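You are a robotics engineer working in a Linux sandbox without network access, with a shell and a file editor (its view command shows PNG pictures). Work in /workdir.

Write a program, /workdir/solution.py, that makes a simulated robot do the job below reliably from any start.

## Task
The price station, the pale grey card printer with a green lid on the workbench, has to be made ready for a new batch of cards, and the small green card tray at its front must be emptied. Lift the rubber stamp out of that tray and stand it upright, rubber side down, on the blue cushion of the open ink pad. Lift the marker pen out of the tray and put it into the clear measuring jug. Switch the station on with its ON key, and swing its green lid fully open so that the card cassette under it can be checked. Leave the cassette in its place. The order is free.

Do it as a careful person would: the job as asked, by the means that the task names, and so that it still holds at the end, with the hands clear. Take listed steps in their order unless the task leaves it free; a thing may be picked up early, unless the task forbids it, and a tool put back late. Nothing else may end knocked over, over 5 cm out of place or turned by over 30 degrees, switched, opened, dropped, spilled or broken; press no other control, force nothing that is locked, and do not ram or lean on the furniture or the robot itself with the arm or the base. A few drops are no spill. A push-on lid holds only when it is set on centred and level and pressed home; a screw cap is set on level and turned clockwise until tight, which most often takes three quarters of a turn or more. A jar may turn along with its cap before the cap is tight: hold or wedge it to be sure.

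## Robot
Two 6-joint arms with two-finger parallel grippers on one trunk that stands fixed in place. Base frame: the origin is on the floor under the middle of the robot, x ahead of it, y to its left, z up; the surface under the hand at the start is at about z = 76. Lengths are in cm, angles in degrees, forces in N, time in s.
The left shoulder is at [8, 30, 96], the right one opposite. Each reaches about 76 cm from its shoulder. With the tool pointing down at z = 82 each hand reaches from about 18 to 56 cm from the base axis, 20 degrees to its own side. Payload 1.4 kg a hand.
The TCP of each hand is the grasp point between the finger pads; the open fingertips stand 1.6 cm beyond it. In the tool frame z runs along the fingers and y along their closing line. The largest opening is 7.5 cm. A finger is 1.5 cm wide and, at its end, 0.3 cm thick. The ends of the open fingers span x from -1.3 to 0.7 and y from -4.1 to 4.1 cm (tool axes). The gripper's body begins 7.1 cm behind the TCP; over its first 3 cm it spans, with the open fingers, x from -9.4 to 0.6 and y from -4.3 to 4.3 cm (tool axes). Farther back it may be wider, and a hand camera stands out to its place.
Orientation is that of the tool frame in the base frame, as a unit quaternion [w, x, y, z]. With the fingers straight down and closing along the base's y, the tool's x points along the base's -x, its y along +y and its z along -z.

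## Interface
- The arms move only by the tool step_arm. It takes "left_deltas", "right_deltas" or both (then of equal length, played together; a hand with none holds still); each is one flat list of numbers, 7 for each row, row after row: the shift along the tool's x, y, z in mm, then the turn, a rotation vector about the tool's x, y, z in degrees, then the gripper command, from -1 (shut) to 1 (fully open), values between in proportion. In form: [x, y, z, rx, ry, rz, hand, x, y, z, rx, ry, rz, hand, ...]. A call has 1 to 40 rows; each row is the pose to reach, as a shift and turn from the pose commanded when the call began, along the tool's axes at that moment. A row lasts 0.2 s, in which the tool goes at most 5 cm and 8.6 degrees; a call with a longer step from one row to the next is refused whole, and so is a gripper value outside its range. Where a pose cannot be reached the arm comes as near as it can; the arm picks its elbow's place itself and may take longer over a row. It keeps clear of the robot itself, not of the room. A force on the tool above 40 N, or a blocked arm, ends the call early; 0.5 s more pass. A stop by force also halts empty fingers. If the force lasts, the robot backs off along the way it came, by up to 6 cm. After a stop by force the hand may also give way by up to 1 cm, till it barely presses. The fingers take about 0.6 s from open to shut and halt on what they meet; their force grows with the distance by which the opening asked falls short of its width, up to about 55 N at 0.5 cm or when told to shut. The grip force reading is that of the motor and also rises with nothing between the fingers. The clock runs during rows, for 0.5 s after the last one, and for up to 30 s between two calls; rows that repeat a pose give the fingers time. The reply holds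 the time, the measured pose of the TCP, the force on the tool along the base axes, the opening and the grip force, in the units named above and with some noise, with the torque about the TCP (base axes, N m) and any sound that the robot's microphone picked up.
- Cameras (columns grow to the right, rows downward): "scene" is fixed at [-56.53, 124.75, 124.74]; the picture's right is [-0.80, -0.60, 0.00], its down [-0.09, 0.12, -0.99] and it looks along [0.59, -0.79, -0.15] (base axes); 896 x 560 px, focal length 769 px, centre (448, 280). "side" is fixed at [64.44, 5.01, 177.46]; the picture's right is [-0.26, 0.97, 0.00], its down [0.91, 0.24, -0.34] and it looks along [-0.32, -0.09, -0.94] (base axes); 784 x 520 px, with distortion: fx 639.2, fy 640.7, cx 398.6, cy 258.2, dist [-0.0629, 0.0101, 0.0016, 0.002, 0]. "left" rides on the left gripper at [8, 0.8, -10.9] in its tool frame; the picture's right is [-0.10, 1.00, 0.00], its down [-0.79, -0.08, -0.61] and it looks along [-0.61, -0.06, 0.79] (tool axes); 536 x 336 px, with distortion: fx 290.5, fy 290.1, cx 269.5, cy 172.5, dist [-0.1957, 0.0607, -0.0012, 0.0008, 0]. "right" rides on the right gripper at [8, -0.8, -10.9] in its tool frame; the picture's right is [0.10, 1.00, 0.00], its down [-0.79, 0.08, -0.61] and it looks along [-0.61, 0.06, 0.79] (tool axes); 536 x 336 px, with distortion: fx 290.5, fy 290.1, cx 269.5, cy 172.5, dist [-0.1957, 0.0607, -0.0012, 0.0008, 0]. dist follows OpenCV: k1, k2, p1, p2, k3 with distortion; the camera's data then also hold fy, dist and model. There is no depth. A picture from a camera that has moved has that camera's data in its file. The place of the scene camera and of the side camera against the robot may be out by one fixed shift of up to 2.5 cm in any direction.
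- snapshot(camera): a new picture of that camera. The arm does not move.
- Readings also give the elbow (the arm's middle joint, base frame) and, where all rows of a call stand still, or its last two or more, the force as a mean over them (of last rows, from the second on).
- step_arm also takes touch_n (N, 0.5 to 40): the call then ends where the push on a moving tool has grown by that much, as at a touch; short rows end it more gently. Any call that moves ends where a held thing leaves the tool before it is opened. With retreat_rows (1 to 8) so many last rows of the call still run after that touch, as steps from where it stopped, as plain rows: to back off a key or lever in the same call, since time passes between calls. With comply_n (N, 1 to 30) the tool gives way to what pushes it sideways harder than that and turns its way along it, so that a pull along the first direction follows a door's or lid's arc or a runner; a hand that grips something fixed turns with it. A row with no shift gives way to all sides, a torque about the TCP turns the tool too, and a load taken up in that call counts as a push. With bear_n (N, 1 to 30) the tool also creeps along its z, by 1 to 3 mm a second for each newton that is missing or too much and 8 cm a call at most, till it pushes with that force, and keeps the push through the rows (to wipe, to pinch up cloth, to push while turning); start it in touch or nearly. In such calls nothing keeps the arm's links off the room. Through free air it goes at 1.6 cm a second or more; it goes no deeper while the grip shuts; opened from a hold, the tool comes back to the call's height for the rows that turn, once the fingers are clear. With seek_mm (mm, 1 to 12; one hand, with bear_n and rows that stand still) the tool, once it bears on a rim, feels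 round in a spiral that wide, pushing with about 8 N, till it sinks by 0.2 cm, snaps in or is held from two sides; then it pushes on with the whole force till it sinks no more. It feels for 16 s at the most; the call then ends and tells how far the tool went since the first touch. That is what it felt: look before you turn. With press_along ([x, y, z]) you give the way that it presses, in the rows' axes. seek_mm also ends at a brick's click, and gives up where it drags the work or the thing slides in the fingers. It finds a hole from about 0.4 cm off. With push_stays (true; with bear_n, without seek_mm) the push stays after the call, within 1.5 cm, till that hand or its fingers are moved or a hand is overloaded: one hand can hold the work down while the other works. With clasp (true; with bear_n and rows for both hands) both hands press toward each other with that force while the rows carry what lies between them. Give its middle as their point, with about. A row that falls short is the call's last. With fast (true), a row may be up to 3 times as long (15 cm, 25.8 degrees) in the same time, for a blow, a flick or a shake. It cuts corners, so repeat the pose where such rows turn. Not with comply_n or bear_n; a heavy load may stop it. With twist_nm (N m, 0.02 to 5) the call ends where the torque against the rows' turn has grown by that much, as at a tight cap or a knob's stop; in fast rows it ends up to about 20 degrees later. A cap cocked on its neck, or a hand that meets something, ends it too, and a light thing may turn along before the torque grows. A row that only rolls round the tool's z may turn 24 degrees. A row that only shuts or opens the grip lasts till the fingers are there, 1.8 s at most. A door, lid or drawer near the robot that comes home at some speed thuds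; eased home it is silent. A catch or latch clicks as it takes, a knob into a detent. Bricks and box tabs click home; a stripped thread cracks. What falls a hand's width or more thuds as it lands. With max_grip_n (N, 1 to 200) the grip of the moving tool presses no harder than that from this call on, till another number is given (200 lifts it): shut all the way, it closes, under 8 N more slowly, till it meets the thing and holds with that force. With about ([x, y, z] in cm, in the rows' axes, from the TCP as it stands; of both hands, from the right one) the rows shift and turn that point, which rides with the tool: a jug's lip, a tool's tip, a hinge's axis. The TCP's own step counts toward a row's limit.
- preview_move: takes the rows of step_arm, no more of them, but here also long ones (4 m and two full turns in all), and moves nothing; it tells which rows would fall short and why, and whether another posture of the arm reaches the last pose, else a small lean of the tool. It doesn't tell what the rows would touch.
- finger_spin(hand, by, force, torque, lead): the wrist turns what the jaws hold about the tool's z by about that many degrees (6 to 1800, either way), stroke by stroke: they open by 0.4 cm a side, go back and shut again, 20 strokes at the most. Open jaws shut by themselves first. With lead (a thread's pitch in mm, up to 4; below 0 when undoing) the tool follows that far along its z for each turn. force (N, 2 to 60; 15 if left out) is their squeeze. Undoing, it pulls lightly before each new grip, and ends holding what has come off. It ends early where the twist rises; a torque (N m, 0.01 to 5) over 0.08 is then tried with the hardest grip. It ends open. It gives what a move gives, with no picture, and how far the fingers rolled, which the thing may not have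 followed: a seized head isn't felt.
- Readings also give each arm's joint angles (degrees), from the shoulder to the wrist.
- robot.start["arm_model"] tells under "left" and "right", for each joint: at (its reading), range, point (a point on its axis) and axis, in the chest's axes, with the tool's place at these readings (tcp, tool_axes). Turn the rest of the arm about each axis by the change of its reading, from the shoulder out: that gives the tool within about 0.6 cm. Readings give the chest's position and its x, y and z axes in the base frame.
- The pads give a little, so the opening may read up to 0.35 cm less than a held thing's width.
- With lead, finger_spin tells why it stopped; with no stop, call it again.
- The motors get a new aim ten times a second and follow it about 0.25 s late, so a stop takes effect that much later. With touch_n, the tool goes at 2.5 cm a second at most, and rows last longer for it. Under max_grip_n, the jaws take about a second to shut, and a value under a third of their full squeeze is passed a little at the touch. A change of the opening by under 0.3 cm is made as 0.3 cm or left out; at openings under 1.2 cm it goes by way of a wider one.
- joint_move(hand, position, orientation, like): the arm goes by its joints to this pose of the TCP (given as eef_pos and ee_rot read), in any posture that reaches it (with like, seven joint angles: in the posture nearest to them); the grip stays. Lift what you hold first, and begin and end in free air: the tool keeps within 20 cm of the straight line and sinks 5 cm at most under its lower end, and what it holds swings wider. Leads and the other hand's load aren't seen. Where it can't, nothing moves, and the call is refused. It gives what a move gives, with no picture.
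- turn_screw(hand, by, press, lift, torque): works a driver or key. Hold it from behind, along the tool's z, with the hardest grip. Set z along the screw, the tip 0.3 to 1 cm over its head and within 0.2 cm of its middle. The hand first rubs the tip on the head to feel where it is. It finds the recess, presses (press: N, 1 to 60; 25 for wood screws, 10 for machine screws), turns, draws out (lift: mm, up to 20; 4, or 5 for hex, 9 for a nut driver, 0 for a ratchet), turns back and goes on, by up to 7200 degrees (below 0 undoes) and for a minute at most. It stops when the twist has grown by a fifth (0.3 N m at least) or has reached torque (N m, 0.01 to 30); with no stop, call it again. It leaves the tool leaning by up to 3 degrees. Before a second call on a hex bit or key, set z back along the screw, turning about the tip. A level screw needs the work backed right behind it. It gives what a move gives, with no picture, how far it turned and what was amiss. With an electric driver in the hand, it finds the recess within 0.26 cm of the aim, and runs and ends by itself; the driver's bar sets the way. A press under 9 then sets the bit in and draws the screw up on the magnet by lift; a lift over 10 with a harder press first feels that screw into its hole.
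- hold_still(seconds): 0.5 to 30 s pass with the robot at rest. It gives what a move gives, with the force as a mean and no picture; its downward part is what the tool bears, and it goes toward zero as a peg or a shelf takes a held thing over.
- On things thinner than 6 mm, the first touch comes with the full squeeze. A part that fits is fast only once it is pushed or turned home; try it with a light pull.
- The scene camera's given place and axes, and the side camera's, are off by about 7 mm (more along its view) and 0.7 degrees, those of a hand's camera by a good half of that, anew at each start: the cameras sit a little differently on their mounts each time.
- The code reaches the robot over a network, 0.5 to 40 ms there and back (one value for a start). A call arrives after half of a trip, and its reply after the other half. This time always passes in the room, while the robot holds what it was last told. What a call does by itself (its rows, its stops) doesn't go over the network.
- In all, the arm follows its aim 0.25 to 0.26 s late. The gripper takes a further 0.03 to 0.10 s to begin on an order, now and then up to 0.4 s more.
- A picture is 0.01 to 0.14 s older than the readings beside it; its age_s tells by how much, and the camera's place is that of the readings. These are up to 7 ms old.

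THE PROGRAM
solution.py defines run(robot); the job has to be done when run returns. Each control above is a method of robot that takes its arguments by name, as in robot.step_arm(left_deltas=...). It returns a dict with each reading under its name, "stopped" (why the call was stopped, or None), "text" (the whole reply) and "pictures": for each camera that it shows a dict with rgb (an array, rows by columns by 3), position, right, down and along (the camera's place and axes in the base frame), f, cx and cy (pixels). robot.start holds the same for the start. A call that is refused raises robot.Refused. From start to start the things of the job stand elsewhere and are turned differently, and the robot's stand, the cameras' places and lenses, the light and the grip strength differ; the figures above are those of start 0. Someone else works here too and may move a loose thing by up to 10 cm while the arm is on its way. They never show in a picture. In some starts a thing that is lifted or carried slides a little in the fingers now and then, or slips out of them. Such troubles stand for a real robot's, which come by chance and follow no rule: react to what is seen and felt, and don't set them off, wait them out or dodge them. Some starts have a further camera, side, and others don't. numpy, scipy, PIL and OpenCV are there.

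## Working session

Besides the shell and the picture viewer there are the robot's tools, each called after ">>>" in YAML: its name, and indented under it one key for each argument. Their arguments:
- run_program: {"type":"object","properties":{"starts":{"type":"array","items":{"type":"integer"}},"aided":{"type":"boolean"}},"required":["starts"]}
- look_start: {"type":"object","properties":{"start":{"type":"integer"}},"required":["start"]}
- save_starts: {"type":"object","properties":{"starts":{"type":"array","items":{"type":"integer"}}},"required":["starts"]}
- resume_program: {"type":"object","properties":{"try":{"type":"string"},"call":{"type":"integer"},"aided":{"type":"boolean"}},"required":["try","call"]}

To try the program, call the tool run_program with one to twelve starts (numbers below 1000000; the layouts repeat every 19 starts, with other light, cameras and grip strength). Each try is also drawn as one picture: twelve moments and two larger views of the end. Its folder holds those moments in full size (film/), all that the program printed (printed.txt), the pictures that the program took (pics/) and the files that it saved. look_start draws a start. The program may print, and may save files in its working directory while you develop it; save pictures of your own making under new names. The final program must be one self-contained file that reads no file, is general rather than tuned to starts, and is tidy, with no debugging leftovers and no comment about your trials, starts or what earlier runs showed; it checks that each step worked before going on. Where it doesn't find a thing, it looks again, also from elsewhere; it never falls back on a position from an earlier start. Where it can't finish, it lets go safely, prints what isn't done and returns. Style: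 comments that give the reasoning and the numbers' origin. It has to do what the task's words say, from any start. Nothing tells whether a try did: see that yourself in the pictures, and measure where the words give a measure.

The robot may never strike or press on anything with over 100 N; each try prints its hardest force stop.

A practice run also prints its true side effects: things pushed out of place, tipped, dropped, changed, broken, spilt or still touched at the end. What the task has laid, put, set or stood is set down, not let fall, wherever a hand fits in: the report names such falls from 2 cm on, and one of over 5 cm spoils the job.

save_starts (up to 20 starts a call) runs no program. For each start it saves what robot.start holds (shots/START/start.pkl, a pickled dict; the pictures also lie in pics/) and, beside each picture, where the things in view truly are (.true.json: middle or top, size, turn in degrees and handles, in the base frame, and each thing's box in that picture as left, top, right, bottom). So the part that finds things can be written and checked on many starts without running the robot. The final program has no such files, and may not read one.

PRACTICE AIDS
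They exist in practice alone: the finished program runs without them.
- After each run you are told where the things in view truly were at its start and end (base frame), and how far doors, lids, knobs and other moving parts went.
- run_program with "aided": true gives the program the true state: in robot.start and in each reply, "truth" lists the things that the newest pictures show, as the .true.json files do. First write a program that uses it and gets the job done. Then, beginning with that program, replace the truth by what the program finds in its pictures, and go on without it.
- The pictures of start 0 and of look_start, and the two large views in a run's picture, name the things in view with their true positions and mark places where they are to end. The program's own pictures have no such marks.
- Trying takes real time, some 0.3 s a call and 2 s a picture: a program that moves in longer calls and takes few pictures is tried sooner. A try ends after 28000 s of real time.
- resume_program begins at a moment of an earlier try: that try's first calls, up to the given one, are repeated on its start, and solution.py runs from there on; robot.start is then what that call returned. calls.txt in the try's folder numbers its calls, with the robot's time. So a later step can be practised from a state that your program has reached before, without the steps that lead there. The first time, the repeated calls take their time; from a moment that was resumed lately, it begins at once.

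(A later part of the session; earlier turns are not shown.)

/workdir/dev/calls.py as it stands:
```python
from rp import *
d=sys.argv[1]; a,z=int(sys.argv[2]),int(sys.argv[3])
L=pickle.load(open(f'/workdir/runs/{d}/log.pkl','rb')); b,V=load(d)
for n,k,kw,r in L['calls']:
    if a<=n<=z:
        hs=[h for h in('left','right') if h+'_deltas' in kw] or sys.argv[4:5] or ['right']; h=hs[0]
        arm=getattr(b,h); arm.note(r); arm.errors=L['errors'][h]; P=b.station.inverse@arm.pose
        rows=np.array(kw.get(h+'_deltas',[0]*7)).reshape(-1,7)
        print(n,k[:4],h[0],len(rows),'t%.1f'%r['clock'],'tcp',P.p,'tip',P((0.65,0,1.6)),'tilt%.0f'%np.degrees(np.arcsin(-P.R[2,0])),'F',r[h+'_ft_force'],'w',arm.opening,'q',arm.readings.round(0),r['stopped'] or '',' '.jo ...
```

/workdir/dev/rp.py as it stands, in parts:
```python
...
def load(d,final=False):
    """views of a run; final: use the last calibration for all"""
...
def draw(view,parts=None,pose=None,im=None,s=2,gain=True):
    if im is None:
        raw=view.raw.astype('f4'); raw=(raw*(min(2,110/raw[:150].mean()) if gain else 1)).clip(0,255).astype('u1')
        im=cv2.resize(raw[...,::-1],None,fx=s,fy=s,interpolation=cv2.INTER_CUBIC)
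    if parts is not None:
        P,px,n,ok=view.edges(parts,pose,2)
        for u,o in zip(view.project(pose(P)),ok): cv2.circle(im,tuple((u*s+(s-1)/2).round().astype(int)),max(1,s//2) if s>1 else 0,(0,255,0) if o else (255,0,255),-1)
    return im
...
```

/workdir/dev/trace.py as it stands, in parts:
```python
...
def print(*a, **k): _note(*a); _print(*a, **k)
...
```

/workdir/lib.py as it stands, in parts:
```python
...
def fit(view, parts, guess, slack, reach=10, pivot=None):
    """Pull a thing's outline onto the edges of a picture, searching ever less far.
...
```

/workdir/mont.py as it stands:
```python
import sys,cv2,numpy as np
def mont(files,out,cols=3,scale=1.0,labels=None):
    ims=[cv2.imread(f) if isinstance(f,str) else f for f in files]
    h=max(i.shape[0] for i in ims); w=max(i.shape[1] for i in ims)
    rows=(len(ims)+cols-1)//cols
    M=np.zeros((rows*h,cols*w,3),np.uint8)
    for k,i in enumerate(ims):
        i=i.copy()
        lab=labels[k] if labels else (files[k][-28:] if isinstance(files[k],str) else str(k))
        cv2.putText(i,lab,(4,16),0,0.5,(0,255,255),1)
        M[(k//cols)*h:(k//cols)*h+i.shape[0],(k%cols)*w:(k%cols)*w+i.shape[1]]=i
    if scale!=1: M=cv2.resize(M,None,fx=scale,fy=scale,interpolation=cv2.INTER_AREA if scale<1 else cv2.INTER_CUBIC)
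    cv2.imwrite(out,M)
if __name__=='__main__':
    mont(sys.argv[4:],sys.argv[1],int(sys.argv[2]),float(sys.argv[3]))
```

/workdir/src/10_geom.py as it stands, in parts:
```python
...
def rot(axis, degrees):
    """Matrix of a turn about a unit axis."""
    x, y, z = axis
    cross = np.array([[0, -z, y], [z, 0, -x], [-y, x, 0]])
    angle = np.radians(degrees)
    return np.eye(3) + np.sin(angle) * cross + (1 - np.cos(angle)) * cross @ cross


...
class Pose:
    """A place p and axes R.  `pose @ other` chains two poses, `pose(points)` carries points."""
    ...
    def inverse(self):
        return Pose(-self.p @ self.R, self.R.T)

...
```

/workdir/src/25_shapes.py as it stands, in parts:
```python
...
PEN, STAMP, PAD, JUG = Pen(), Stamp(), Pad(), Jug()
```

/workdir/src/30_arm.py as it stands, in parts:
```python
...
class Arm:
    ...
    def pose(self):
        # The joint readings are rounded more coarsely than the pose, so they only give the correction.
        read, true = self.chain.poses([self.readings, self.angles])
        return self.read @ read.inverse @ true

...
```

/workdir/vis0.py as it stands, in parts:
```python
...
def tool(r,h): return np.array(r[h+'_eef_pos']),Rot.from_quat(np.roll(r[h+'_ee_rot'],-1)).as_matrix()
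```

>>> run_program:
  starts: [0,1,2,3]

```text
start 0: the program ran to its end; ended at 600 s after 373 calls; force stops 0; side effects: none; picture: runs/012_start0/film.png
truly, at the start (base frame, cm): rubber stamp middle [49.0, -14.5, 82.3], turned 0.0 degrees; pad top [30.2, 5.0, 77.4], turned 30.0 degrees; marker pen middle [46.0, -8.8, 79.3], turned 0.0 degrees; measuring jug middle [53.5, 13.9, 83.2], turned -77.0 degrees; price station power key middle [55.2, -6.0, 88.6], slid to -0.0 (shut 0.0, open 0.2); price station lid middle [62.0, -12.0, 89.7], turned to -0.0 degrees (shut 0.0, open 92.0); price station print key middle [55.2, -18.0, 88.6], slid to -0.0 (shut 0.0, open 0.2); sponge middle [52.0, 43.0, 77.6]; middle workbench drawer middle [43.2, 37.0, 63.8], slid to 0.0 (shut 0.0, open 47.5); ink pad middle [28.4, 8.1, 76.8], turned 30.0 degrees; price station middle [59.3, -11.9, 85.2], turned -90.0 degrees; returns card middle [55.0, 55.0, 76.0], turned -5.0 degrees; right workbench drawer middle [43.2, -3.5, 63.8], slid to 0.0 (shut 0.0, open 47.5); price station plug middle [77.8, -27.5, 84.8], turned -90.0 degrees; price station cord middle [75.7, -23.1, 77.5]; kitchen scale tare button middle [50.4, 65.5, 77.9], slid to -0.0 (shut 0.0, open 0.2)
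truly, at the end (base frame, cm): rubber stamp middle [29.7, 5.0, 81.3], turned 30.0 degrees; pad top [30.2, 5.0, 77.4], turned 30.0 degrees; marker pen middle [55.6, 9.1, 81.9], turned -172.0 degrees; measuring jug middle [55.7, 7.6, 83.2], turned -77.0 degrees; price station power key middle [55.3, -6.0, 88.6], slid to -0.0 (shut 0.0, open 0.2); price station lid middle [62.7, -12.0, 92.2], turned to 31.1 degrees (shut 0.0, open 92.0); price station print key middle [55.2, -18.0, 88.6], slid to -0.0 (shut 0.0, open 0.2); sponge middle [52.0, 43.0, 77.6]; ink pad middle [28.4, 8.1, 76.8], turned 30.0 degrees; middle workbench drawer middle [43.2, 37.0, 63.8], slid to 0.0 (shut 0.0, open 47.5); card cassette middle [63.0, -12.0, 87.5], turned -90.0 degrees; returns card middle [55.0, 55.0, 76.0], turned -5.0 degrees; price station middle [59.3, -11.9, 85.2], turned -90.0 degrees
truly, parts that move: price station power key slides from 0 (shut) to 2 (open) mm: -0 at the start, -0 to -0 on the way, -0 at the end; price station lid turns from 0 (shut) to 92 (open) degrees: -0 at the start, -0 to 91.7 on the way, 31.1 at the end; price station print key slides from 0 (shut) to 2 (open) mm: -0 at the start, -0 to -0 on the way, -0 at the end; middle workbench drawer slides from 0 (shut) to 475 (open) mm: 0 at the start, 0 to 0 on the way, 0 at the end; right workbench drawer slides from 0 (shut) to 475 (open) mm: 0 at the start, 0 to 0 on the way, 0 at the end; kitchen scale tare button slides from 0 (shut) to 2 (open) mm: -0 at the start, -0 to -0 on the way, -0 at the end
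Looking again: the marker pen cannot be brought over its place.
Not done: could not open the lid, because 4 tries did not bring it about.
presses 1
calls 373 views 68 real s 687 cpu 34

start 1: the program ran to its end; ended at 457 s after 275 calls; force stops 0; side effects: none; picture: runs/012_start1/film.png
truly, at the start (base frame, cm): rubber stamp middle [49.0, -9.5, 82.3], turned 0.0 degrees; pad top [32.1, 13.0, 77.4], turned 72.0 degrees; marker pen middle [46.0, -3.8, 79.3], turned 0.0 degrees; measuring jug middle [52.0, 33.0, 83.2], turned 150.0 degrees; price station power key middle [55.2, -1.0, 88.6], slid to -0.0 (shut 0.0, open 0.2); price station lid middle [62.0, -7.0, 89.7], turned to -0.0 degrees (shut 0.0, open 92.0); ink pad middle [28.6, 14.1, 76.8], turned 72.0 degrees; price station print key middle [55.2, -13.0, 88.6], slid to -0.0 (shut 0.0, open 0.2); sponge middle [52.0, 48.0, 77.6]; price station middle [59.3, -6.9, 85.2], turned -90.0 degrees; returns card middle [55.0, 60.0, 76.0], turned -5.0 degrees; price station plug middle [77.8, -22.5, 84.8], turned -90.0 degrees; price station cord middle [75.7, -18.1, 77.5]; cleaning cloth middle [78.9, 20.6, 76.1], its own corners [[66.4, 33.7, 76.1], [65.5, 10.0, 76.3], [89.8, 8.6, 76.1], [90.7, 32.3, 76.2]], 100% lying open
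truly, at the end (base frame, cm): rubber stamp middle [31.7, 12.4, 81.3], turned -107.0 degrees; pad top [32.1, 13.0, 77.4], turned 72.0 degrees; marker pen middle [53.4, 31.8, 81.8], turned -46.0 degrees; measuring jug middle [52.0, 33.0, 83.2], turned 150.0 degrees; price station power key middle [55.2, -1.0, 88.6], slid to -0.0 (shut 0.0, open 0.2); price station lid middle [66.8, -7.0, 94.5], turned to 89.9 degrees (shut 0.0, open 92.0); ink pad middle [28.6, 14.1, 76.8], turned 72.0 degrees; price station print key middle [55.2, -13.0, 88.6], slid to -0.0 (shut 0.0, open 0.2); sponge middle [52.0, 48.0, 77.6]
truly, parts that move: price station power key slides from 0 (shut) to 2 (open) mm: -0 at the start, -0 to -0 on the way, -0 at the end; price station lid turns from 0 (shut) to 92 (open) degrees: -0 at the start, -0 to 90.2 on the way, 89.9 at the end; price station print key slides from 0 (shut) to 2 (open) mm: -0 at the start, -0 to -0 on the way, -0 at the end
Looking again: the marker pen cannot be brought over its place.
   [call 262 step_arm stopped: stopped in row 3 (right hand): the arm was blocked (hand on something outside); the commanded pose is now the measured one]
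Looking again: the right arm was stopped: stopped in row 3 (right hand): the arm was blocked (hand on something outside); the commanded pose is now the measured one.
Done: the pen is in the jug, the stamp is on the ink pad, the station is on and its lid is open.
presses 1
calls 275 views 52 real s 518 cpu 26

start 2: the program ran to its end; ended at 340 s after 221 calls; force stops 0; side effects: none; picture: runs/012_start2/film.png
truly, at the start (base frame, cm): rubber stamp middle [49.0, -14.5, 82.3], turned 0.0 degrees; pad top [29.5, 22.4, 77.4], turned 139.0 degrees; marker pen middle [46.0, -8.8, 79.3], turned 0.0 degrees; measuring jug middle [49.8, 27.3, 83.2], turned 46.0 degrees; price station power key middle [55.2, -6.0, 88.6], slid to -0.0 (shut 0.0, open 0.2); price station lid middle [62.0, -12.0, 89.7], turned to -0.0 degrees (shut 0.0, open 92.0); ink pad middle [27.1, 19.7, 76.8], turned 139.0 degrees; price station print key middle [55.2, -18.0, 88.6], slid to -0.0 (shut 0.0, open 0.2); sponge middle [52.0, 43.0, 77.6]; price station middle [59.3, -11.9, 85.2], turned -90.0 degrees; returns card middle [55.0, 55.0, 76.0], turned -5.0 degrees; price station plug middle [77.8, -27.5, 84.8], turned -90.0 degrees; price station cord middle [75.7, -23.1, 77.5]; kitchen scale tare button middle [50.4, 65.5, 77.9], slid to -0.0 (shut 0.0, open 0.2)
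truly, at the end (base frame, cm): rubber stamp middle [29.6, 23.1, 81.3], turned 139.0 degrees; pad top [29.5, 22.5, 77.4], turned 139.0 degrees; marker pen middle [49.0, 25.9, 81.9], turned -20.0 degrees; measuring jug middle [49.8, 27.2, 83.2], turned 46.0 degrees; price station power key middle [55.2, -6.0, 88.6], slid to -0.0 (shut 0.0, open 0.2); price station lid middle [67.0, -12.0, 94.5], turned to 92.0 degrees (shut 0.0, open 92.0); ink pad middle [27.1, 19.7, 76.8], turned 139.0 degrees; price station print key middle [55.2, -18.0, 88.6], slid to -0.0 (shut 0.0, open 0.2); sponge middle [52.0, 43.0, 77.6]; card cassette middle [63.0, -12.0, 87.5], turned -90.0 degrees; returns card middle [55.0, 55.0, 76.0], turned -5.0 degrees; price station middle [59.3, -11.9, 85.2], turned -90.0 degrees
truly, parts that move: price station power key slides from 0 (shut) to 2 (open) mm: -0 at the start, -0 to -0 on the way, -0 at the end; price station lid turns from 0 (shut) to 92 (open) degrees: -0 at the start, -0 to 92 on the way, 92 at the end; price station print key slides from 0 (shut) to 2 (open) mm: -0 at the start, -0 to -0 on the way, -0 at the end; kitchen scale tare button slides from 0 (shut) to 2 (open) mm: -0 at the start, -0 to -0 on the way, -0 at the end
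Done: the pen is in the jug, the stamp is on the ink pad, the station is on and its lid is open.
presses 1
calls 221 views 39 real s 378 cpu 22

start 3: the program ran to its end; ended at 445 s after 295 calls; force stops 0; side effects: none; picture: runs/012_start3/film.png
truly, at the start (base frame, cm): rubber stamp middle [49.0, -14.5, 82.3], turned 0.0 degrees; pad top [30.8, -4.4, 77.4], turned 6.0 degrees; marker pen middle [46.0, -8.8, 79.3], turned 0.0 degrees; measuring jug middle [42.4, 22.4, 83.2], turned -11.0 degrees; price station power key middle [55.2, -6.0, 88.6], slid to -0.0 (shut 0.0, open 0.2); price station lid middle [62.0, -12.0, 89.7], turned to -0.0 degrees (shut 0.0, open 92.0); price station print key middle [55.2, -18.0, 88.6], slid to -0.0 (shut 0.0, open 0.2); sponge middle [52.0, 43.0, 77.6]; card cassette middle [63.0, -12.0, 87.5], turned -90.0 degrees; price station middle [59.3, -11.9, 85.2], turned -90.0 degrees; ink pad middle [30.4, -0.8, 76.8], turned 6.0 degrees; returns card middle [55.0, 55.0, 76.0], turned -5.0 degrees; price station plug middle [77.8, -27.5, 84.8], turned -90.0 degrees; kitchen scale tare button middle [50.4, 65.5, 77.9], slid to -0.0 (shut 0.0, open 0.2); price station cord middle [75.7, -23.1, 77.5]; cleaning cloth middle [78.9, 15.6, 76.1], its own corners [[66.4, 28.7, 76.1], [65.5, 5.0, 76.3], [89.8, 3.6, 76.1], [90.7, 27.3, 76.2]], 100% lying open
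truly, at the end (base frame, cm): rubber stamp middle [30.7, -4.1, 81.3], turned 6.0 degrees; pad top [30.8, -4.4, 77.4], turned 6.0 degrees; marker pen middle [41.3, 22.6, 81.9], turned 2.0 degrees; measuring jug middle [42.4, 22.4, 83.2], turned -11.0 degrees; price station power key middle [55.2, -5.9, 88.6], slid to -0.0 (shut 0.0, open 0.2); price station lid middle [62.7, -12.0, 92.2], turned to 30.7 degrees (shut 0.0, open 92.0); price station print key middle [55.2, -17.9, 88.6], slid to -0.0 (shut 0.0, open 0.2); sponge middle [52.0, 43.0, 77.6]; ink pad middle [30.4, -0.8, 76.8], turned 6.0 degrees; card cassette middle [63.0, -12.0, 87.5], turned -90.0 degrees; returns card middle [55.0, 55.0, 76.0], turned -5.0 degrees; price station middle [59.3, -11.9, 85.2], turned -90.0 degrees
truly, parts that move: price station power key slides from 0 (shut) to 2 (open) mm: -0 at the start, -0 to -0 on the way, -0 at the end; price station lid turns from 0 (shut) to 92 (open) degrees: -0 at the start, -0 to 90.8 on the way, 30.7 at the end; price station print key slides from 0 (shut) to 2 (open) mm: -0 at the start, -0 to -0 on the way, -0 at the end; kitchen scale tare button slides from 0 (shut) to 2 (open) mm: -0 at the start, -0 to -0 on the way, -0 at the end
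Not done: could not open the lid, because 4 tries did not bring it about.
presses 2
calls 295 views 46 real s 500 cpu 24
```

```bash
cd /workdir/dev && cat ../runs/012_start3/trace.txt | tail -32; python3 calls.py 012_start3 170 200
```

```text
161 station v29 54.9 -12.1 76.1 0.0
161 on True 2
164 station v30 54.7 -12.1 76.1 -0.4
164 lid False
168 station v31 54.9 -12.0 76.1 -0.3
188 raised
191 station v32 54.8 -12.1 76.0 -0.3
194 station v33 55.0 -11.9 75.9 0.0
194 lid False
198 station v34 54.9 -12.0 76.1 -1.9
217 raised
220 station v35 54.7 -12.1 76.1 -0.6
223 station v36 54.9 -11.9 75.9 -0.1
223 lid False
227 station v37 54.8 -12.0 76.1 -1.9
246 raised
249 station v38 54.7 -12.1 76.0 -0.7
252 station v39 54.9 -11.9 75.9 -0.2
252 lid False
256 station v40 54.8 -12.0 76.1 -2.1
276 raised
279 station v41 54.7 -12.1 76.0 -0.8
282 station v42 54.9 -11.9 75.9 -0.3
282 lid False
286 spot marker pen v43 True 41.0 22.9 81.4 1.3 47.4
286 spot measuring jug v43 True 40.5 22.9 75.9 -0.0 0.3
286 arrived marker pen True 0.5 -0.0 5.5
290 spot rubber stamp v44 False False
293 spot rubber stamp v45 True 30.1 -3.9 76.9 6.3 0.5
293 spot ink pad v45 True 30.1 -4.5 77.5 5.3 0.1
293 arrived rubber stamp True 0.1 0.6 -0.6
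Not done: could not open the lid, because 4 tries did not bring it about.
170 step r 2 t263.8 tcp [-1.38 -0.05 14.07] tip [ 0.12 -0.7  13.54] tilt0 F [-3.9, -2.1, 2.2] w 0.0 q [ 35.  33. 122. -43. 123. -78.]  
171 step r 2 t264.7 tcp [-1.48 -0.11 13.72] tip [ 0.02 -0.77 13.17] tilt-0 F [-2.7, -1.5, 1.7] w 0.0 q [ 35.  33. 122. -42. 123. -78.]  
172 step r 4 t266.1 tcp [-1.31  0.04 13.47] tip [ 0.2  -0.6  12.94] tilt1 F [-1.5, 0.5, 3.8] w 0.0 q [ 35.  34. 122. -45. 123. -78.]  
173 step r 6 t267.8 tcp [ 0.69  0.48 13.46] tip [ 2.22 -0.15 12.94] tilt1 F [-5.4, -0.8, 3.3] w 0.0 q [ 34.  37. 117. -44. 121. -79.]  
174 step r 2 t268.8 tcp [ 1.12  0.49 14.27] tip [ 2.65 -0.15 13.78] tilt1 F [-3.5, 0.1, 1.2] w 1.48 q [ 34.  37. 116. -45. 122. -79.]  
175 step r 2 t269.8 tcp [ 1.18  0.52 14.95] tip [ 2.71 -0.12 14.47] tilt1 F [-4.1, 0.6, 0.3] w 2.94 q [ 34.  36. 116. -44. 122. -79.]  
176 step r 2 t270.7 tcp [ 1.5   0.47 15.7 ] tip [ 3.03 -0.18 15.22] tilt1 F [-3.8, 1.3, 0.3] w 4.55 q [ 34.  35. 115. -42. 122. -79.]  
177 step r 2 t273.4 tcp [ 1.34 -0.13 14.58] tip [ 2.85 -0.78 14.02] tilt-0 F [-2.4, -0.7, 1.0] w 0.0 q [ 33.  35. 115. -38. 121. -79.]  
178 step r 4 t274.8 tcp [ 2.53 -0.13 15.37] tip [ 4.03 -0.78 14.79] tilt-0 F [-0.4, 0.9, -1.0] w 0.0 q [ 32.  35. 112. -34. 120. -79.]  
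179 step r 5 t276.4 tcp [ 3.33 -0.13 17.5 ] tip [ 4.81 -0.78 16.92] tilt-1 F [0.0, -0.2, -3.5] w 0.0 q [ 32.  33. 108. -28. 119. -79.]  
180 step r 4 t277.7 tcp [ 4.69 -0.04 20.02] tip [ 6.19 -0.7  19.47] tilt-0 F [-0.2, 0.8, -4.1] w 0.0 q [ 31.  33. 104. -25. 119. -80.]  
181 step r 4 t279.1 tcp [ 6.45 -0.08 22.63] tip [ 7.98 -0.71 22.12] tilt1 F [-2.9, 0.1, -0.1] w 0.0 q [ 30.  33.  99. -23. 118. -81.]  
182 step r 3 t280.2 tcp [ 8.37 -0.04 23.23] tip [ 9.89 -0.68 22.73] tilt1 F [-5.0, -2.2, 0.6] w 0.0 q [ 28.  36.  93. -20. 117. -81.]  
183 step r 3 t281.4 tcp [10.22 -0.02 23.38] tip [11.74 -0.67 22.88] tilt1 F [-4.6, -1.4, 1.5] w 0.0 q [ 28.  39.  87. -17. 116. -82.]  
184 step r 3 t282.5 tcp [10.21  0.01 23.33] tip [11.72 -0.64 22.83] tilt0 F [-1.6, -0.1, 4.3] w 0.0 q [ 28.  39.  87. -17. 116. -82.]  
185 step r 3 t283.7 tcp [10.2   0.02 23.29] tip [11.72 -0.62 22.8 ] tilt1 F [2.9, 2.5, 4.9] w 0.0 q [ 28.  39.  88. -18. 116. -82.]  
186 step r 3 t284.9 tcp [10.2   0.02 23.2 ] tip [11.72 -0.62 22.7 ] tilt1 F [-3.4, -0.7, 5.9] w 0.0 q [ 28.  39.  87. -17. 116. -82.]  
187 step r 3 t286.0 tcp [10.29  0.03 23.15] tip [11.81 -0.62 22.64] tilt0 F [-4.4, -1.0, 6.9] w 0.0 q [ 28.  39.  87. -17. 116. -82.]  
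188 step r 11 t288.8 tcp [ 0.49 -0.93 17.83] tip [ 1.9  -1.6  17.09] tilt-3 F [4.0, 1.4, -1.1] w 0.0 q [ 32.  27. 110. -15. 119. -77.]  
189 step r 19 t293.2 tcp [-5.61 -3.48 28.58] tip [-5.53 -3.47 26.86] tilt25 F [-6.9, -2.6, -5.0] w 0.0 q [19. 34. 47. 74. 90. -2.]  
190 hold r 1 t294.3 tcp [-5.62 -3.48 28.63] tip [-5.54 -3.47 26.91] tilt25 F [-6.9, -1.5, -4.6] w 0.0 q [19. 34. 46. 74. 90. -2.]  
192 step r 6 t296.4 tcp [-2.51 -7.29 25.92] tip [-2.36 -7.12 24.21] tilt29 F [3.3, 0.1, 2.7] w 0.0 q [ 10.  34.  53.  66.  74. -31.]  
193 hold r 1 t297.4 tcp [-2.51 -7.29 25.92] tip [-2.36 -7.12 24.21] tilt29 F [2.5, 0.8, 2.8] w 0.0 q [ 10.  34.  53.  66.  74. -31.]  
195 step r 2 t298.8 tcp [-2.51 -7.3  25.91] tip [-2.36 -7.13 24.2 ] tilt29 F [2.0, 0.4, 2.3] w 0.0 q [ 10.  34.  53.  66.  74. -31.]  
196 step r 19 t303.2 tcp [-2.68 -0.01 15.91] tip [-1.17 -0.64 15.38] tilt1 F [-0.3, 0.2, 1.7] w 0.0 q [ 36.  28. 125. -41. 123. -78.]  
197 hold r 1 t304.2 tcp [-2.68 -0.02 15.9 ] tip [-1.17 -0.65 15.37] tilt1 F [-0.2, -1.0, 2.4] w 0.0 q [ 36.  28. 125. -41. 123. -78.]  
199 step r 4 t305.7 tcp [-1.98 -0.05 13.54] tip [-0.5  -0.73 12.98] tilt-0 F [-3.6, -1.6, 2.6] w 0.0 q [ 36.  33. 122. -41. 124. -77.]  
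200 step r 2 t306.6 tcp [-1.58 -0.03 13.91] tip [-0.1  -0.73 13.37] tilt0 F [-2.9, -1.5, 1.8] w 0.0 q [ 36.  34. 121. -41. 125. -77.]  
```

View /workdir/runs/012_start3/film.png

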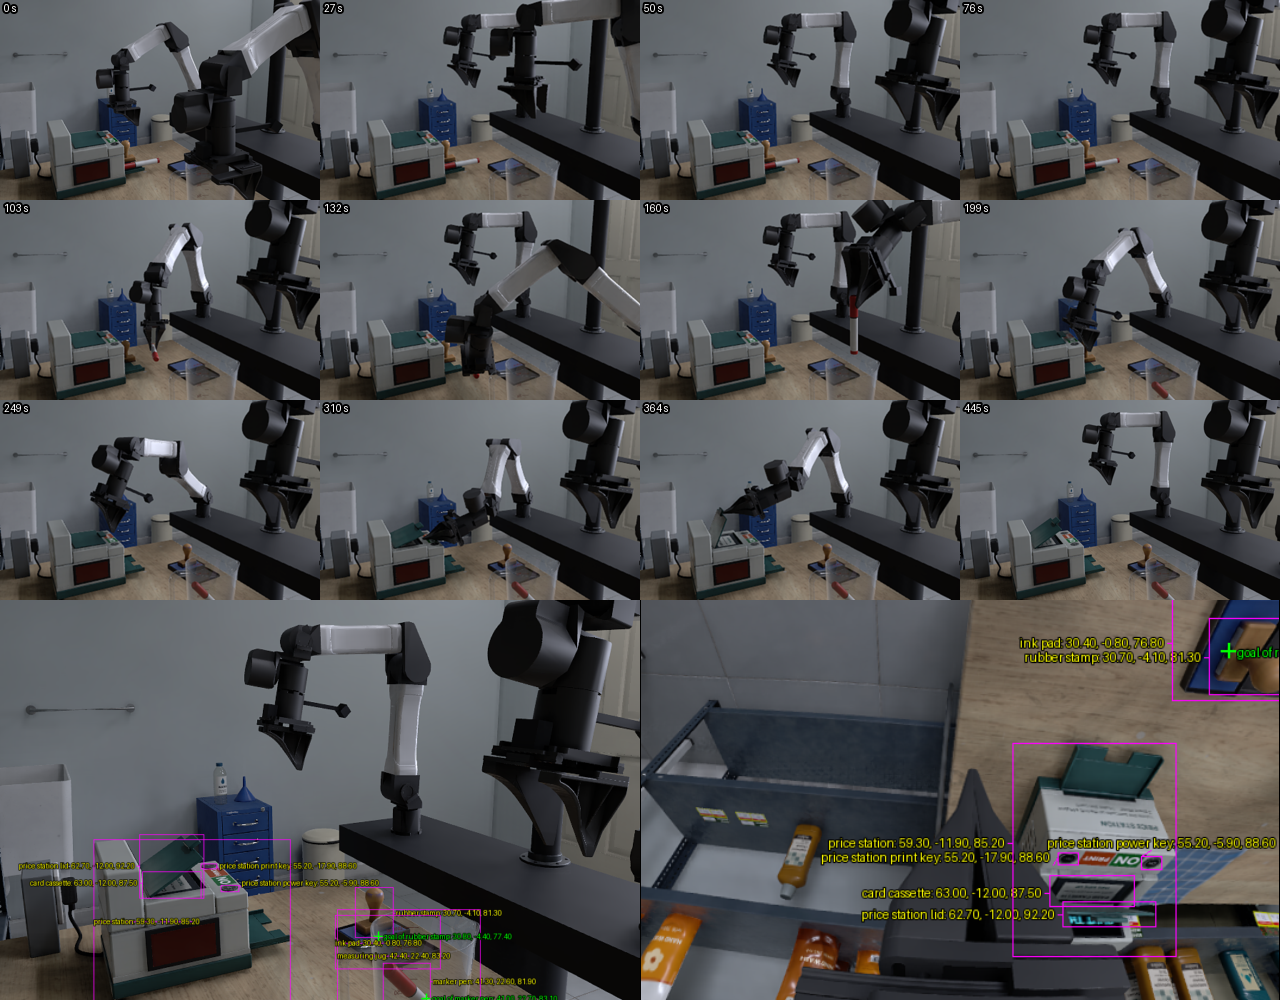

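```bash
cd /workdir/dev && head -48 ../runs/012_start0/trace.txt; echo; head -40 ../runs/012_start1/trace.txt | tail -32; grep -n -B3 -A3 raised ../runs/012_start2/trace.txt;  python3 calls.py 012_start2 190 212
```

```text
32 calibrated 54.8 -12.1 75.9 -0.0 0.4 0.8 -1.3 1.9 0.7 -1.5 | -0.8 -0.1 -0.1 1.5 -1.3 2.9
35 spot rubber stamp v6 True 48.7 -14.2 78.2 1.3 0.8
39 spot ink pad v7 True 29.5 5.2 77.6 30.2 0.2
43 spot marker pen v8 True 45.5 -8.5 79.3 0.4 0.1
43 spot measuring jug v8 False False
47 spot measuring jug v9 True 52.8 15.2 75.9 -0.0 0.4
47 arrived marker pen False -7.3 -23.8 3.3
58 plan marker pen 0.63 right -2.9 0.0 1.0 40.0 -3.0 76.8 36.0
63 spot marker pen v13 True 45.5 -8.6 79.4 0.2 0.4
67 took marker pen 1.55
70 load -2.9 0.1 0.9 0.4 159.9 0.2 1.55
76 lowered 40.0 -3.0 76.8 0
79 spot marker pen v15 True 40.4 -2.7 76.8 35.8 0.2
79 spot measuring jug v15 False False
83 spot measuring jug v16 True 52.8 15.1 75.8 -0.0 0.5
83 arrived marker pen False -12.4 -17.9 0.8
83 plan marker pen 0.65 left -5.5 0.0 0.9 None
87 spot marker pen v17 True 40.0 -2.9 77.0 35.5 0.1
91 took marker pen 1.63
95 spot measuring jug v18 False False
98 spot measuring jug v19 True 55.0 9.4 76.2 0.0 0.0
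101 load -5.4 0.0 1.3 173.7 -0.7 47.0 1.63
104 spot measuring jug v21 False False
107 spot measuring jug v22 True 55.0 9.1 76.2 -0.0 0.1
110 load -5.5 0.1 0.2 168.8 -1.3 61.9 1.63
113 spot measuring jug v24 False False
116 spot measuring jug v25 True 54.9 9.3 76.3 -0.0 0.1
119 load -5.5 0.0 0.4 -169.9 1.0 -59.4 1.63
122 spot measuring jug v27 False False
125 spot measuring jug v28 True 54.9 9.1 76.3 -0.0 0.2
128 load -5.5 0.1 0.0 168.1 -1.7 63.9 1.63
Looking again: the marker pen cannot be brought over its place.
133 load -5.5 0.0 0.4 -169.2 1.3 -60.8 1.63
140 lowered 40.0 -2.9 77.0 0
144 spot marker pen v31 True 40.3 -2.9 76.8 34.8 0.2
144 spot measuring jug v31 True 55.4 9.8 76.0 -0.0 0.2
144 arrived marker pen False -15.1 -12.7 0.8
144 plan marker pen 0.72 left -5.5 0.0 0.9 None
149 spot marker pen v32 True 40.0 -3.2 77.0 34.4 0.1
154 took marker pen 1.63
158 spot measuring jug v33 False False
161 spot measuring jug v34 True 55.1 9.2 76.1 -0.0 0.0
164 load -5.4 0.0 0.4 169.8 -1.5 59.0 1.63
167 spot measuring jug v36 False False
170 spot measuring jug v37 True 55.0 9.2 76.2 -0.0 0.1
173 load -5.5 0.1 0.2 168.9 -1.9 61.2 1.63
176 spot measuring jug v39 False False
179 spot measuring jug v40 True 55.0 9.2 76.1 0.0 0.1

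64 took marker pen 1.6
67 load -2.9 -0.0 0.8 0.5 159.8 -0.3 1.6
73 lowered 40.0 -3.0 76.8 0
77 spot marker pen v14 True 40.1 -2.8 76.5 71.3 0.4
77 spot measuring jug v14 False False
80 spot measuring jug v15 True 53.0 33.3 75.9 0.0 0.1
80 arrived marker pen False -12.9 -36.2 0.6
80 plan marker pen 0.66 left 5.5 0.0 0.9 None
84 spot marker pen v16 True 39.8 -2.6 76.4 71.0 0.6
92 took marker pen 1.96
96 spot measuring jug v17 False False
99 spot measuring jug v18 True 53.0 33.4 76.1 0.0 0.1
102 load 5.4 -0.1 1.2 0.3 -147.5 0.5 1.94
105 spot measuring jug v20 False False
108 spot measuring jug v21 True 52.9 33.3 76.2 0.0 0.1
111 load 5.4 -0.1 1.2 0.5 -147.4 0.7 1.94
114 spot measuring jug v23 False False
117 spot measuring jug v24 False False
120 spot measuring jug v25 False False
123 spot measuring jug v26 True 52.8 33.1 76.2 0.0 0.1
126 load 5.4 -0.1 1.1 0.2 -143.6 0.5 1.94
129 spot measuring jug v28 False False
132 spot measuring jug v29 True 53.1 33.5 76.4 0.0 0.2
135 load 5.5 -0.1 0.8 0.4 -139.4 0.6 1.94
Looking again: the marker pen cannot be brought over its place.
139 load 5.5 -0.1 0.9 0.8 -135.8 0.8 1.94
149 lowered 39.8 -2.6 76.4 0
152 spot marker pen v32 True 40.8 -3.6 76.6 72.2 0.2
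152 spot measuring jug v32 False False
155 spot measuring jug v33 True 52.9 33.2 75.9 0.0 0.1
155 arrived marker pen False -12.1 -36.9 0.8
155 plan marker pen 0.47 left 5.5 0.0 0.9 None
48-185 station v34 54.2 -12.2 76.2 -0.2
49-185 lid False
50-189 station v35 54.3 -12.1 76.1 -0.2
51:209 raised
52-212 station v36 54.3 -12.2 76.0 -0.1
53-212 lid True
54-216 spot marker pen v37 True 48.0 26.1 82.5 -25.7 62.7
190 step r 5 t296.7 tcp [-2.09 -0.02 13.49] tip [-0.59 -0.67 12.94] tilt-0 F [-3.9, -2.3, 2.6] w 0.0 q [ 36.  33. 124. -44. 124. -74.]  
191 step r 2 t297.6 tcp [-1.41  0.03 13.66] tip [ 0.1  -0.62 13.12] tilt0 F [-4.2, -0.2, 1.7] w 0.0 q [ 36.  33. 122. -44. 124. -74.]  
192 step r 2 t298.6 tcp [-1.43  0.08 13.67] tip [ 0.08 -0.57 13.13] tilt-0 F [-1.3, -1.4, 1.4] w 0.0 q [ 36.  33. 122. -44. 124. -74.]  
193 step r 4 t299.9 tcp [-1.3   0.19 13.43] tip [ 0.21 -0.46 12.9 ] tilt-0 F [-2.8, -0.8, 2.8] w 0.0 q [ 36.  34. 122. -45. 124. -75.]  
194 step r 6 t301.6 tcp [ 0.6   0.62 13.45] tip [ 2.12 -0.01 12.93] tilt0 F [-4.7, -0.3, 2.7] w 0.0 q [ 34.  37. 118. -45. 122. -76.]  
195 step r 2 t302.5 tcp [ 1.07  0.68 14.2 ] tip [ 2.6   0.05 13.71] tilt1 F [-2.7, 0.3, 1.3] w 1.47 q [ 34.  36. 117. -44. 122. -76.]  
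196 step r 2 t303.4 tcp [ 1.38  0.72 14.9 ] tip [ 2.91  0.08 14.42] tilt1 F [-2.4, 0.2, 1.4] w 2.95 q [ 34.  36. 116. -44. 122. -76.]  
197 step r 2 t304.3 tcp [ 1.73  0.7  15.66] tip [ 3.26  0.06 15.18] tilt0 F [-3.3, 0.5, 0.9] w 4.52 q [ 34.  35. 115. -42. 122. -77.]  
198 step r 2 t307.1 tcp [ 1.57  0.29 14.59] tip [ 3.08 -0.35 14.05] tilt-1 F [-1.9, 0.1, 2.9] w 0.0 q [ 33.  35. 115. -39. 121. -76.]  
199 step r 4 t308.4 tcp [ 2.36 -0.05 15.08] tip [ 3.85 -0.71 14.51] tilt-1 F [-1.0, -0.2, -2.7] w 0.0 q [ 32.  35. 113. -35. 121. -76.]  
200 step r 5 t309.9 tcp [ 3.38 -0.14 17.93] tip [ 4.88 -0.8  17.36] tilt-0 F [-0.6, -0.2, -2.3] w 0.0 q [ 32.  32. 109. -29. 120. -76.]  
201 step r 4 t311.2 tcp [ 4.58  0.18 19.92] tip [ 6.08 -0.47 19.37] tilt0 F [-0.1, 0.2, -3.2] w 0.0 q [ 31.  32. 105. -26. 119. -76.]  
202 step r 4 t312.6 tcp [ 6.31  0.09 22.4 ] tip [ 7.83 -0.55 21.88] tilt1 F [-3.0, -0.7, 0.3] w 0.0 q [ 30.  32. 100. -23. 118. -77.]  
203 step r 3 t313.7 tcp [ 8.31  0.15 22.27] tip [ 9.81 -0.5  21.73] tilt0 F [-6.3, -2.1, -0.1] w 0.0 q [ 29.  36.  94. -20. 117. -78.]  
204 step r 3 t314.8 tcp [ 9.88 -0.   22.14] tip [11.38 -0.66 21.6 ] tilt0 F [-4.6, -0.8, 1.2] w 0.0 q [ 28.  38.  89. -17. 116. -78.]  
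205 step r 2 t315.7 tcp [ 9.87  0.02 22.09] tip [11.37 -0.63 21.55] tilt0 F [-4.2, -2.6, 0.9] w 0.0 q [ 28.  39.  89. -17. 116. -78.]  
206 step r 2 t316.6 tcp [ 9.88  0.1  22.06] tip [11.38 -0.55 21.51] tilt0 F [-3.3, -1.1, 0.8] w 0.0 q [ 28.  39.  89. -17. 116. -78.]  
207 step r 2 t317.6 tcp [10.04  0.15 21.94] tip [11.54 -0.5  21.39] tilt0 F [-5.4, -3.3, 0.9] w 0.0 q [ 28.  39.  88. -17. 116. -78.]  
208 step r 2 t318.5 tcp [10.14  0.15 21.89] tip [11.64 -0.51 21.33] tilt-0 F [-5.8, -1.8, 0.6] w 0.0 q [ 28.  39.  88. -16. 116. -78.]  
209 step r 11 t321.2 tcp [ 1.81 -0.11 21.18] tip [ 3.31 -0.77 20.62] tilt-1 F [4.1, 1.9, -1.4] w 0.0 q [ 33.  26. 110. -24. 121. -76.]  
210 step r 18 t325.5 tcp [-5.71 -3.43 28.85] tip [-5.59 -3.39 27.13] tilt26 F [-5.7, -0.8, -4.6] w 0.0 q [19. 30. 52. 70. 90.  2.]  
211 hold r 1 t326.5 tcp [-5.7  -3.43 28.86] tip [-5.58 -3.39 27.14] tilt26 F [-4.4, -1.7, -3.6] w 0.0 q [19. 30. 52. 70. 90.  2.]  
```

```bash
cd /workdir/dev && cat > t_load.py <<'E'
from rp import *
ims=[]
for d,ids in (('012_start0',(18,20,21,23,26,29)),('012_start1',(17,19,22,27,30,31))):
    b,V=load(d); L=pickle.load(open(f'/workdir/runs/{d}/log.pkl','rb'))
    g0=None
    for i in ids:
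        v=V[i]; e=L['views'][i]; n,p,R=e['loads'][v.hand]; g=Pose(p,R); g0=g0 or g
        out=[]
        for t in (0,-15,15):
            s=fit(v,PEN.parts,v.tool@Pose(R=rot(Y,t))@g0.inverse,(0.7,0.15,0.7,2,8,2),16,v.tool)
            gg=s.pose.inverse@v.tool; out.append('%.2f/%2.0f x%.1f z%.1f a%.0f'%(s.share,s.length,gg.p[0],gg.p[2],np.degrees(np.arcsin(abs(gg.R[0,2])))))
        print(d,i,v.hand,' | '.join(out))
        ims.append(draw(v,PEN.parts,v.tool@g0.inverse,s=2)[:480,380:700])
mont(ims,'/workdir/v/a.png',6,0.8,labels=[str(i) for i in range(12)])
E
python3 t_load.py
```

```text
012_start0 18 left 0.78/15 x-5.4 z0.8 a35 | 0.77/15 x-5.5 z0.4 a38 | 0.79/16 x-5.4 z1.3 a30
012_start0 20 left 0.78/15 x-5.4 z0.8 a35 | 0.77/15 x-5.5 z0.4 a38 | 0.78/16 x-5.4 z1.3 a30
012_start0 21 left 0.88/17 x-5.5 z0.4 a38 | 0.89/18 x-5.5 z0.3 a40 | 0.82/16 x-5.4 z1.1 a32
012_start0 23 left 0.88/17 x-5.5 z0.4 a38 | 0.88/17 x-5.5 z0.3 a40 | 0.79/15 x-5.2 z1.4 a27
012_start0 26 left 0.92/18 x-5.5 z0.6 a37 | 0.92/18 x-5.5 z0.4 a38 | 0.86/17 x-5.4 z1.0 a32
012_start0 29 left 0.80/16 x-5.5 z0.4 a38 | 0.79/16 x-5.5 z0.3 a39 | 0.76/15 x-5.4 z1.0 a32
012_start1 17 left 0.78/16 x5.4 z1.2 a32 | 0.72/15 x5.6 z0.8 a46 | 0.67/14 x5.3 z1.3 a29
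012_start1 19 left 0.80/17 x5.4 z1.2 a32 | 0.76/16 x5.6 z0.8 a46 | 0.65/14 x5.3 z1.3 a28
012_start1 22 left 0.74/15 x5.4 z1.2 a34 | 0.70/15 x5.5 z0.8 a44 | 0.57/12 x5.3 z1.1 a23
012_start1 27 left 0.78/16 x5.4 z1.2 a33 | 0.69/15 x5.5 z0.9 a45 | 0.76/15 x5.3 z1.2 a31
012_start1 30 left 0.84/18 x5.4 z1.2 a34 | 0.86/18 x5.5 z1.1 a36 | 0.83/17 x5.4 z1.3 a31
012_start1 31 left 0.82/17 x5.5 z0.9 a42 | 0.83/18 x5.5 z0.9 a43 | 0.55/11 x5.3 z1.0 a23
```

View /workdir/v/a.png

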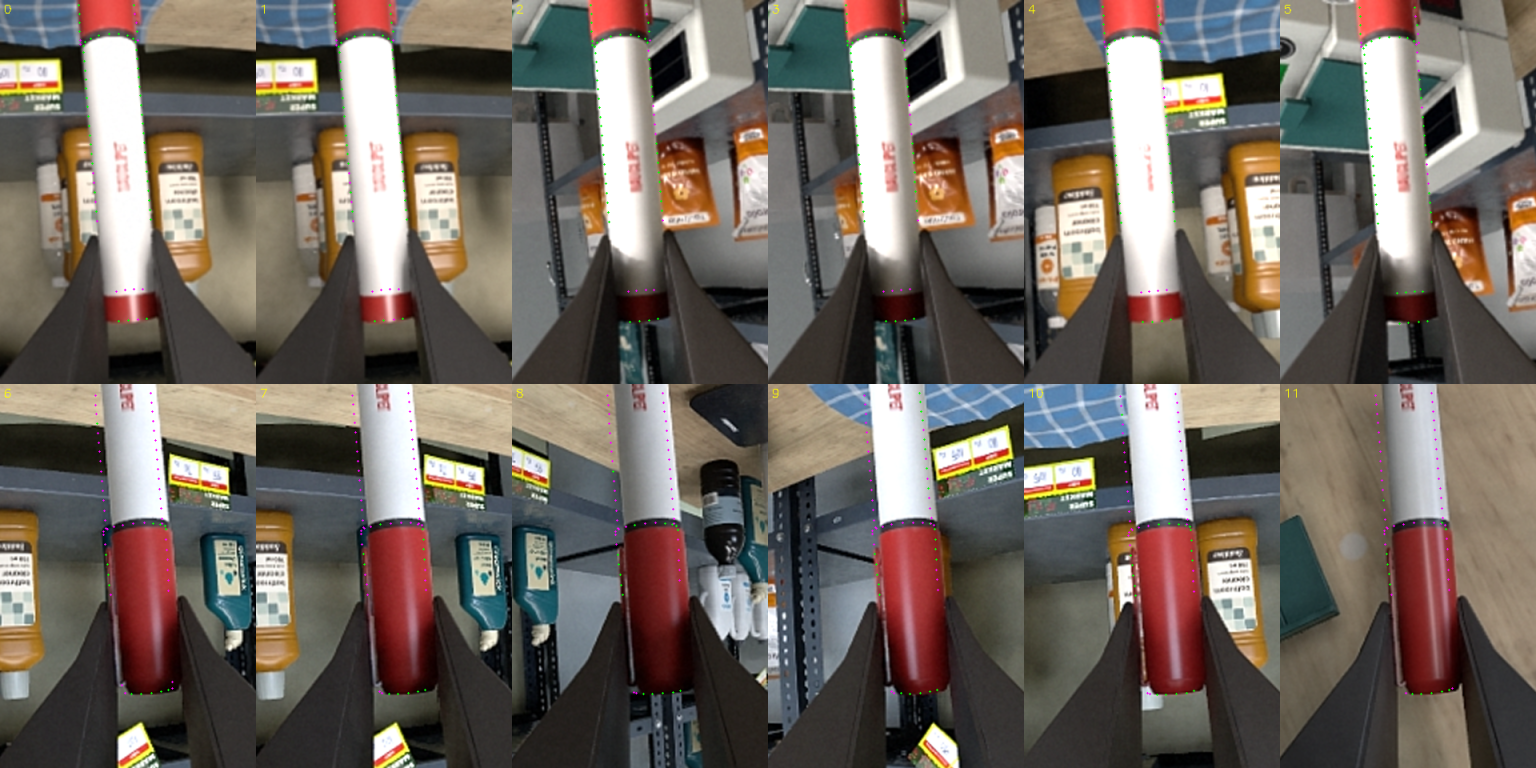

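```bash
cd /workdir/dev && grep -h "False False" ../runs/012_*/trace.txt | awk '{print $3,$4}' | sort | uniq -c; grep "False False" ../runs/012_*/trace.txt | grep -v jug; cat > t_v.py <<'E'
from rp import *
ims=[];lab=[]
for a in sys.argv[1:]:
    d,ids=a.split(':'); b,V=load(d)
    for i in ids.split(','): ims.append(draw(V[int(i)],s=1)); lab.append(f'{d[4:]} {i} {V[int(i)].hand} c{V[int(i)].call}')
mont(ims,'/workdir/v/a.png',3 if len(ims)<=12 else 4,1 if len(ims)<=12 else .75,labels=lab)
E
python3 t_v.py 012_start1:21,24,25,26 012_start3:43,44,45,29,32
```

```text
      7 ink pad
     24 measuring jug
      1 rubber stamp
../runs/012_start0/trace.txt:197 spot ink pad v43 False False
../runs/012_start0/trace.txt:213 spot ink pad v46 False False
../runs/012_start1/trace.txt:208 spot ink pad v41 False False
../runs/012_start2/trace.txt:39 spot ink pad v7 False False
../runs/012_start2/trace.txt:132 spot ink pad v25 False False
../runs/012_start2/trace.txt:150 spot ink pad v28 False False
../runs/012_start3/trace.txt:116 spot ink pad v21 False False
../runs/012_start3/trace.txt:290 spot rubber stamp v44 False False
```

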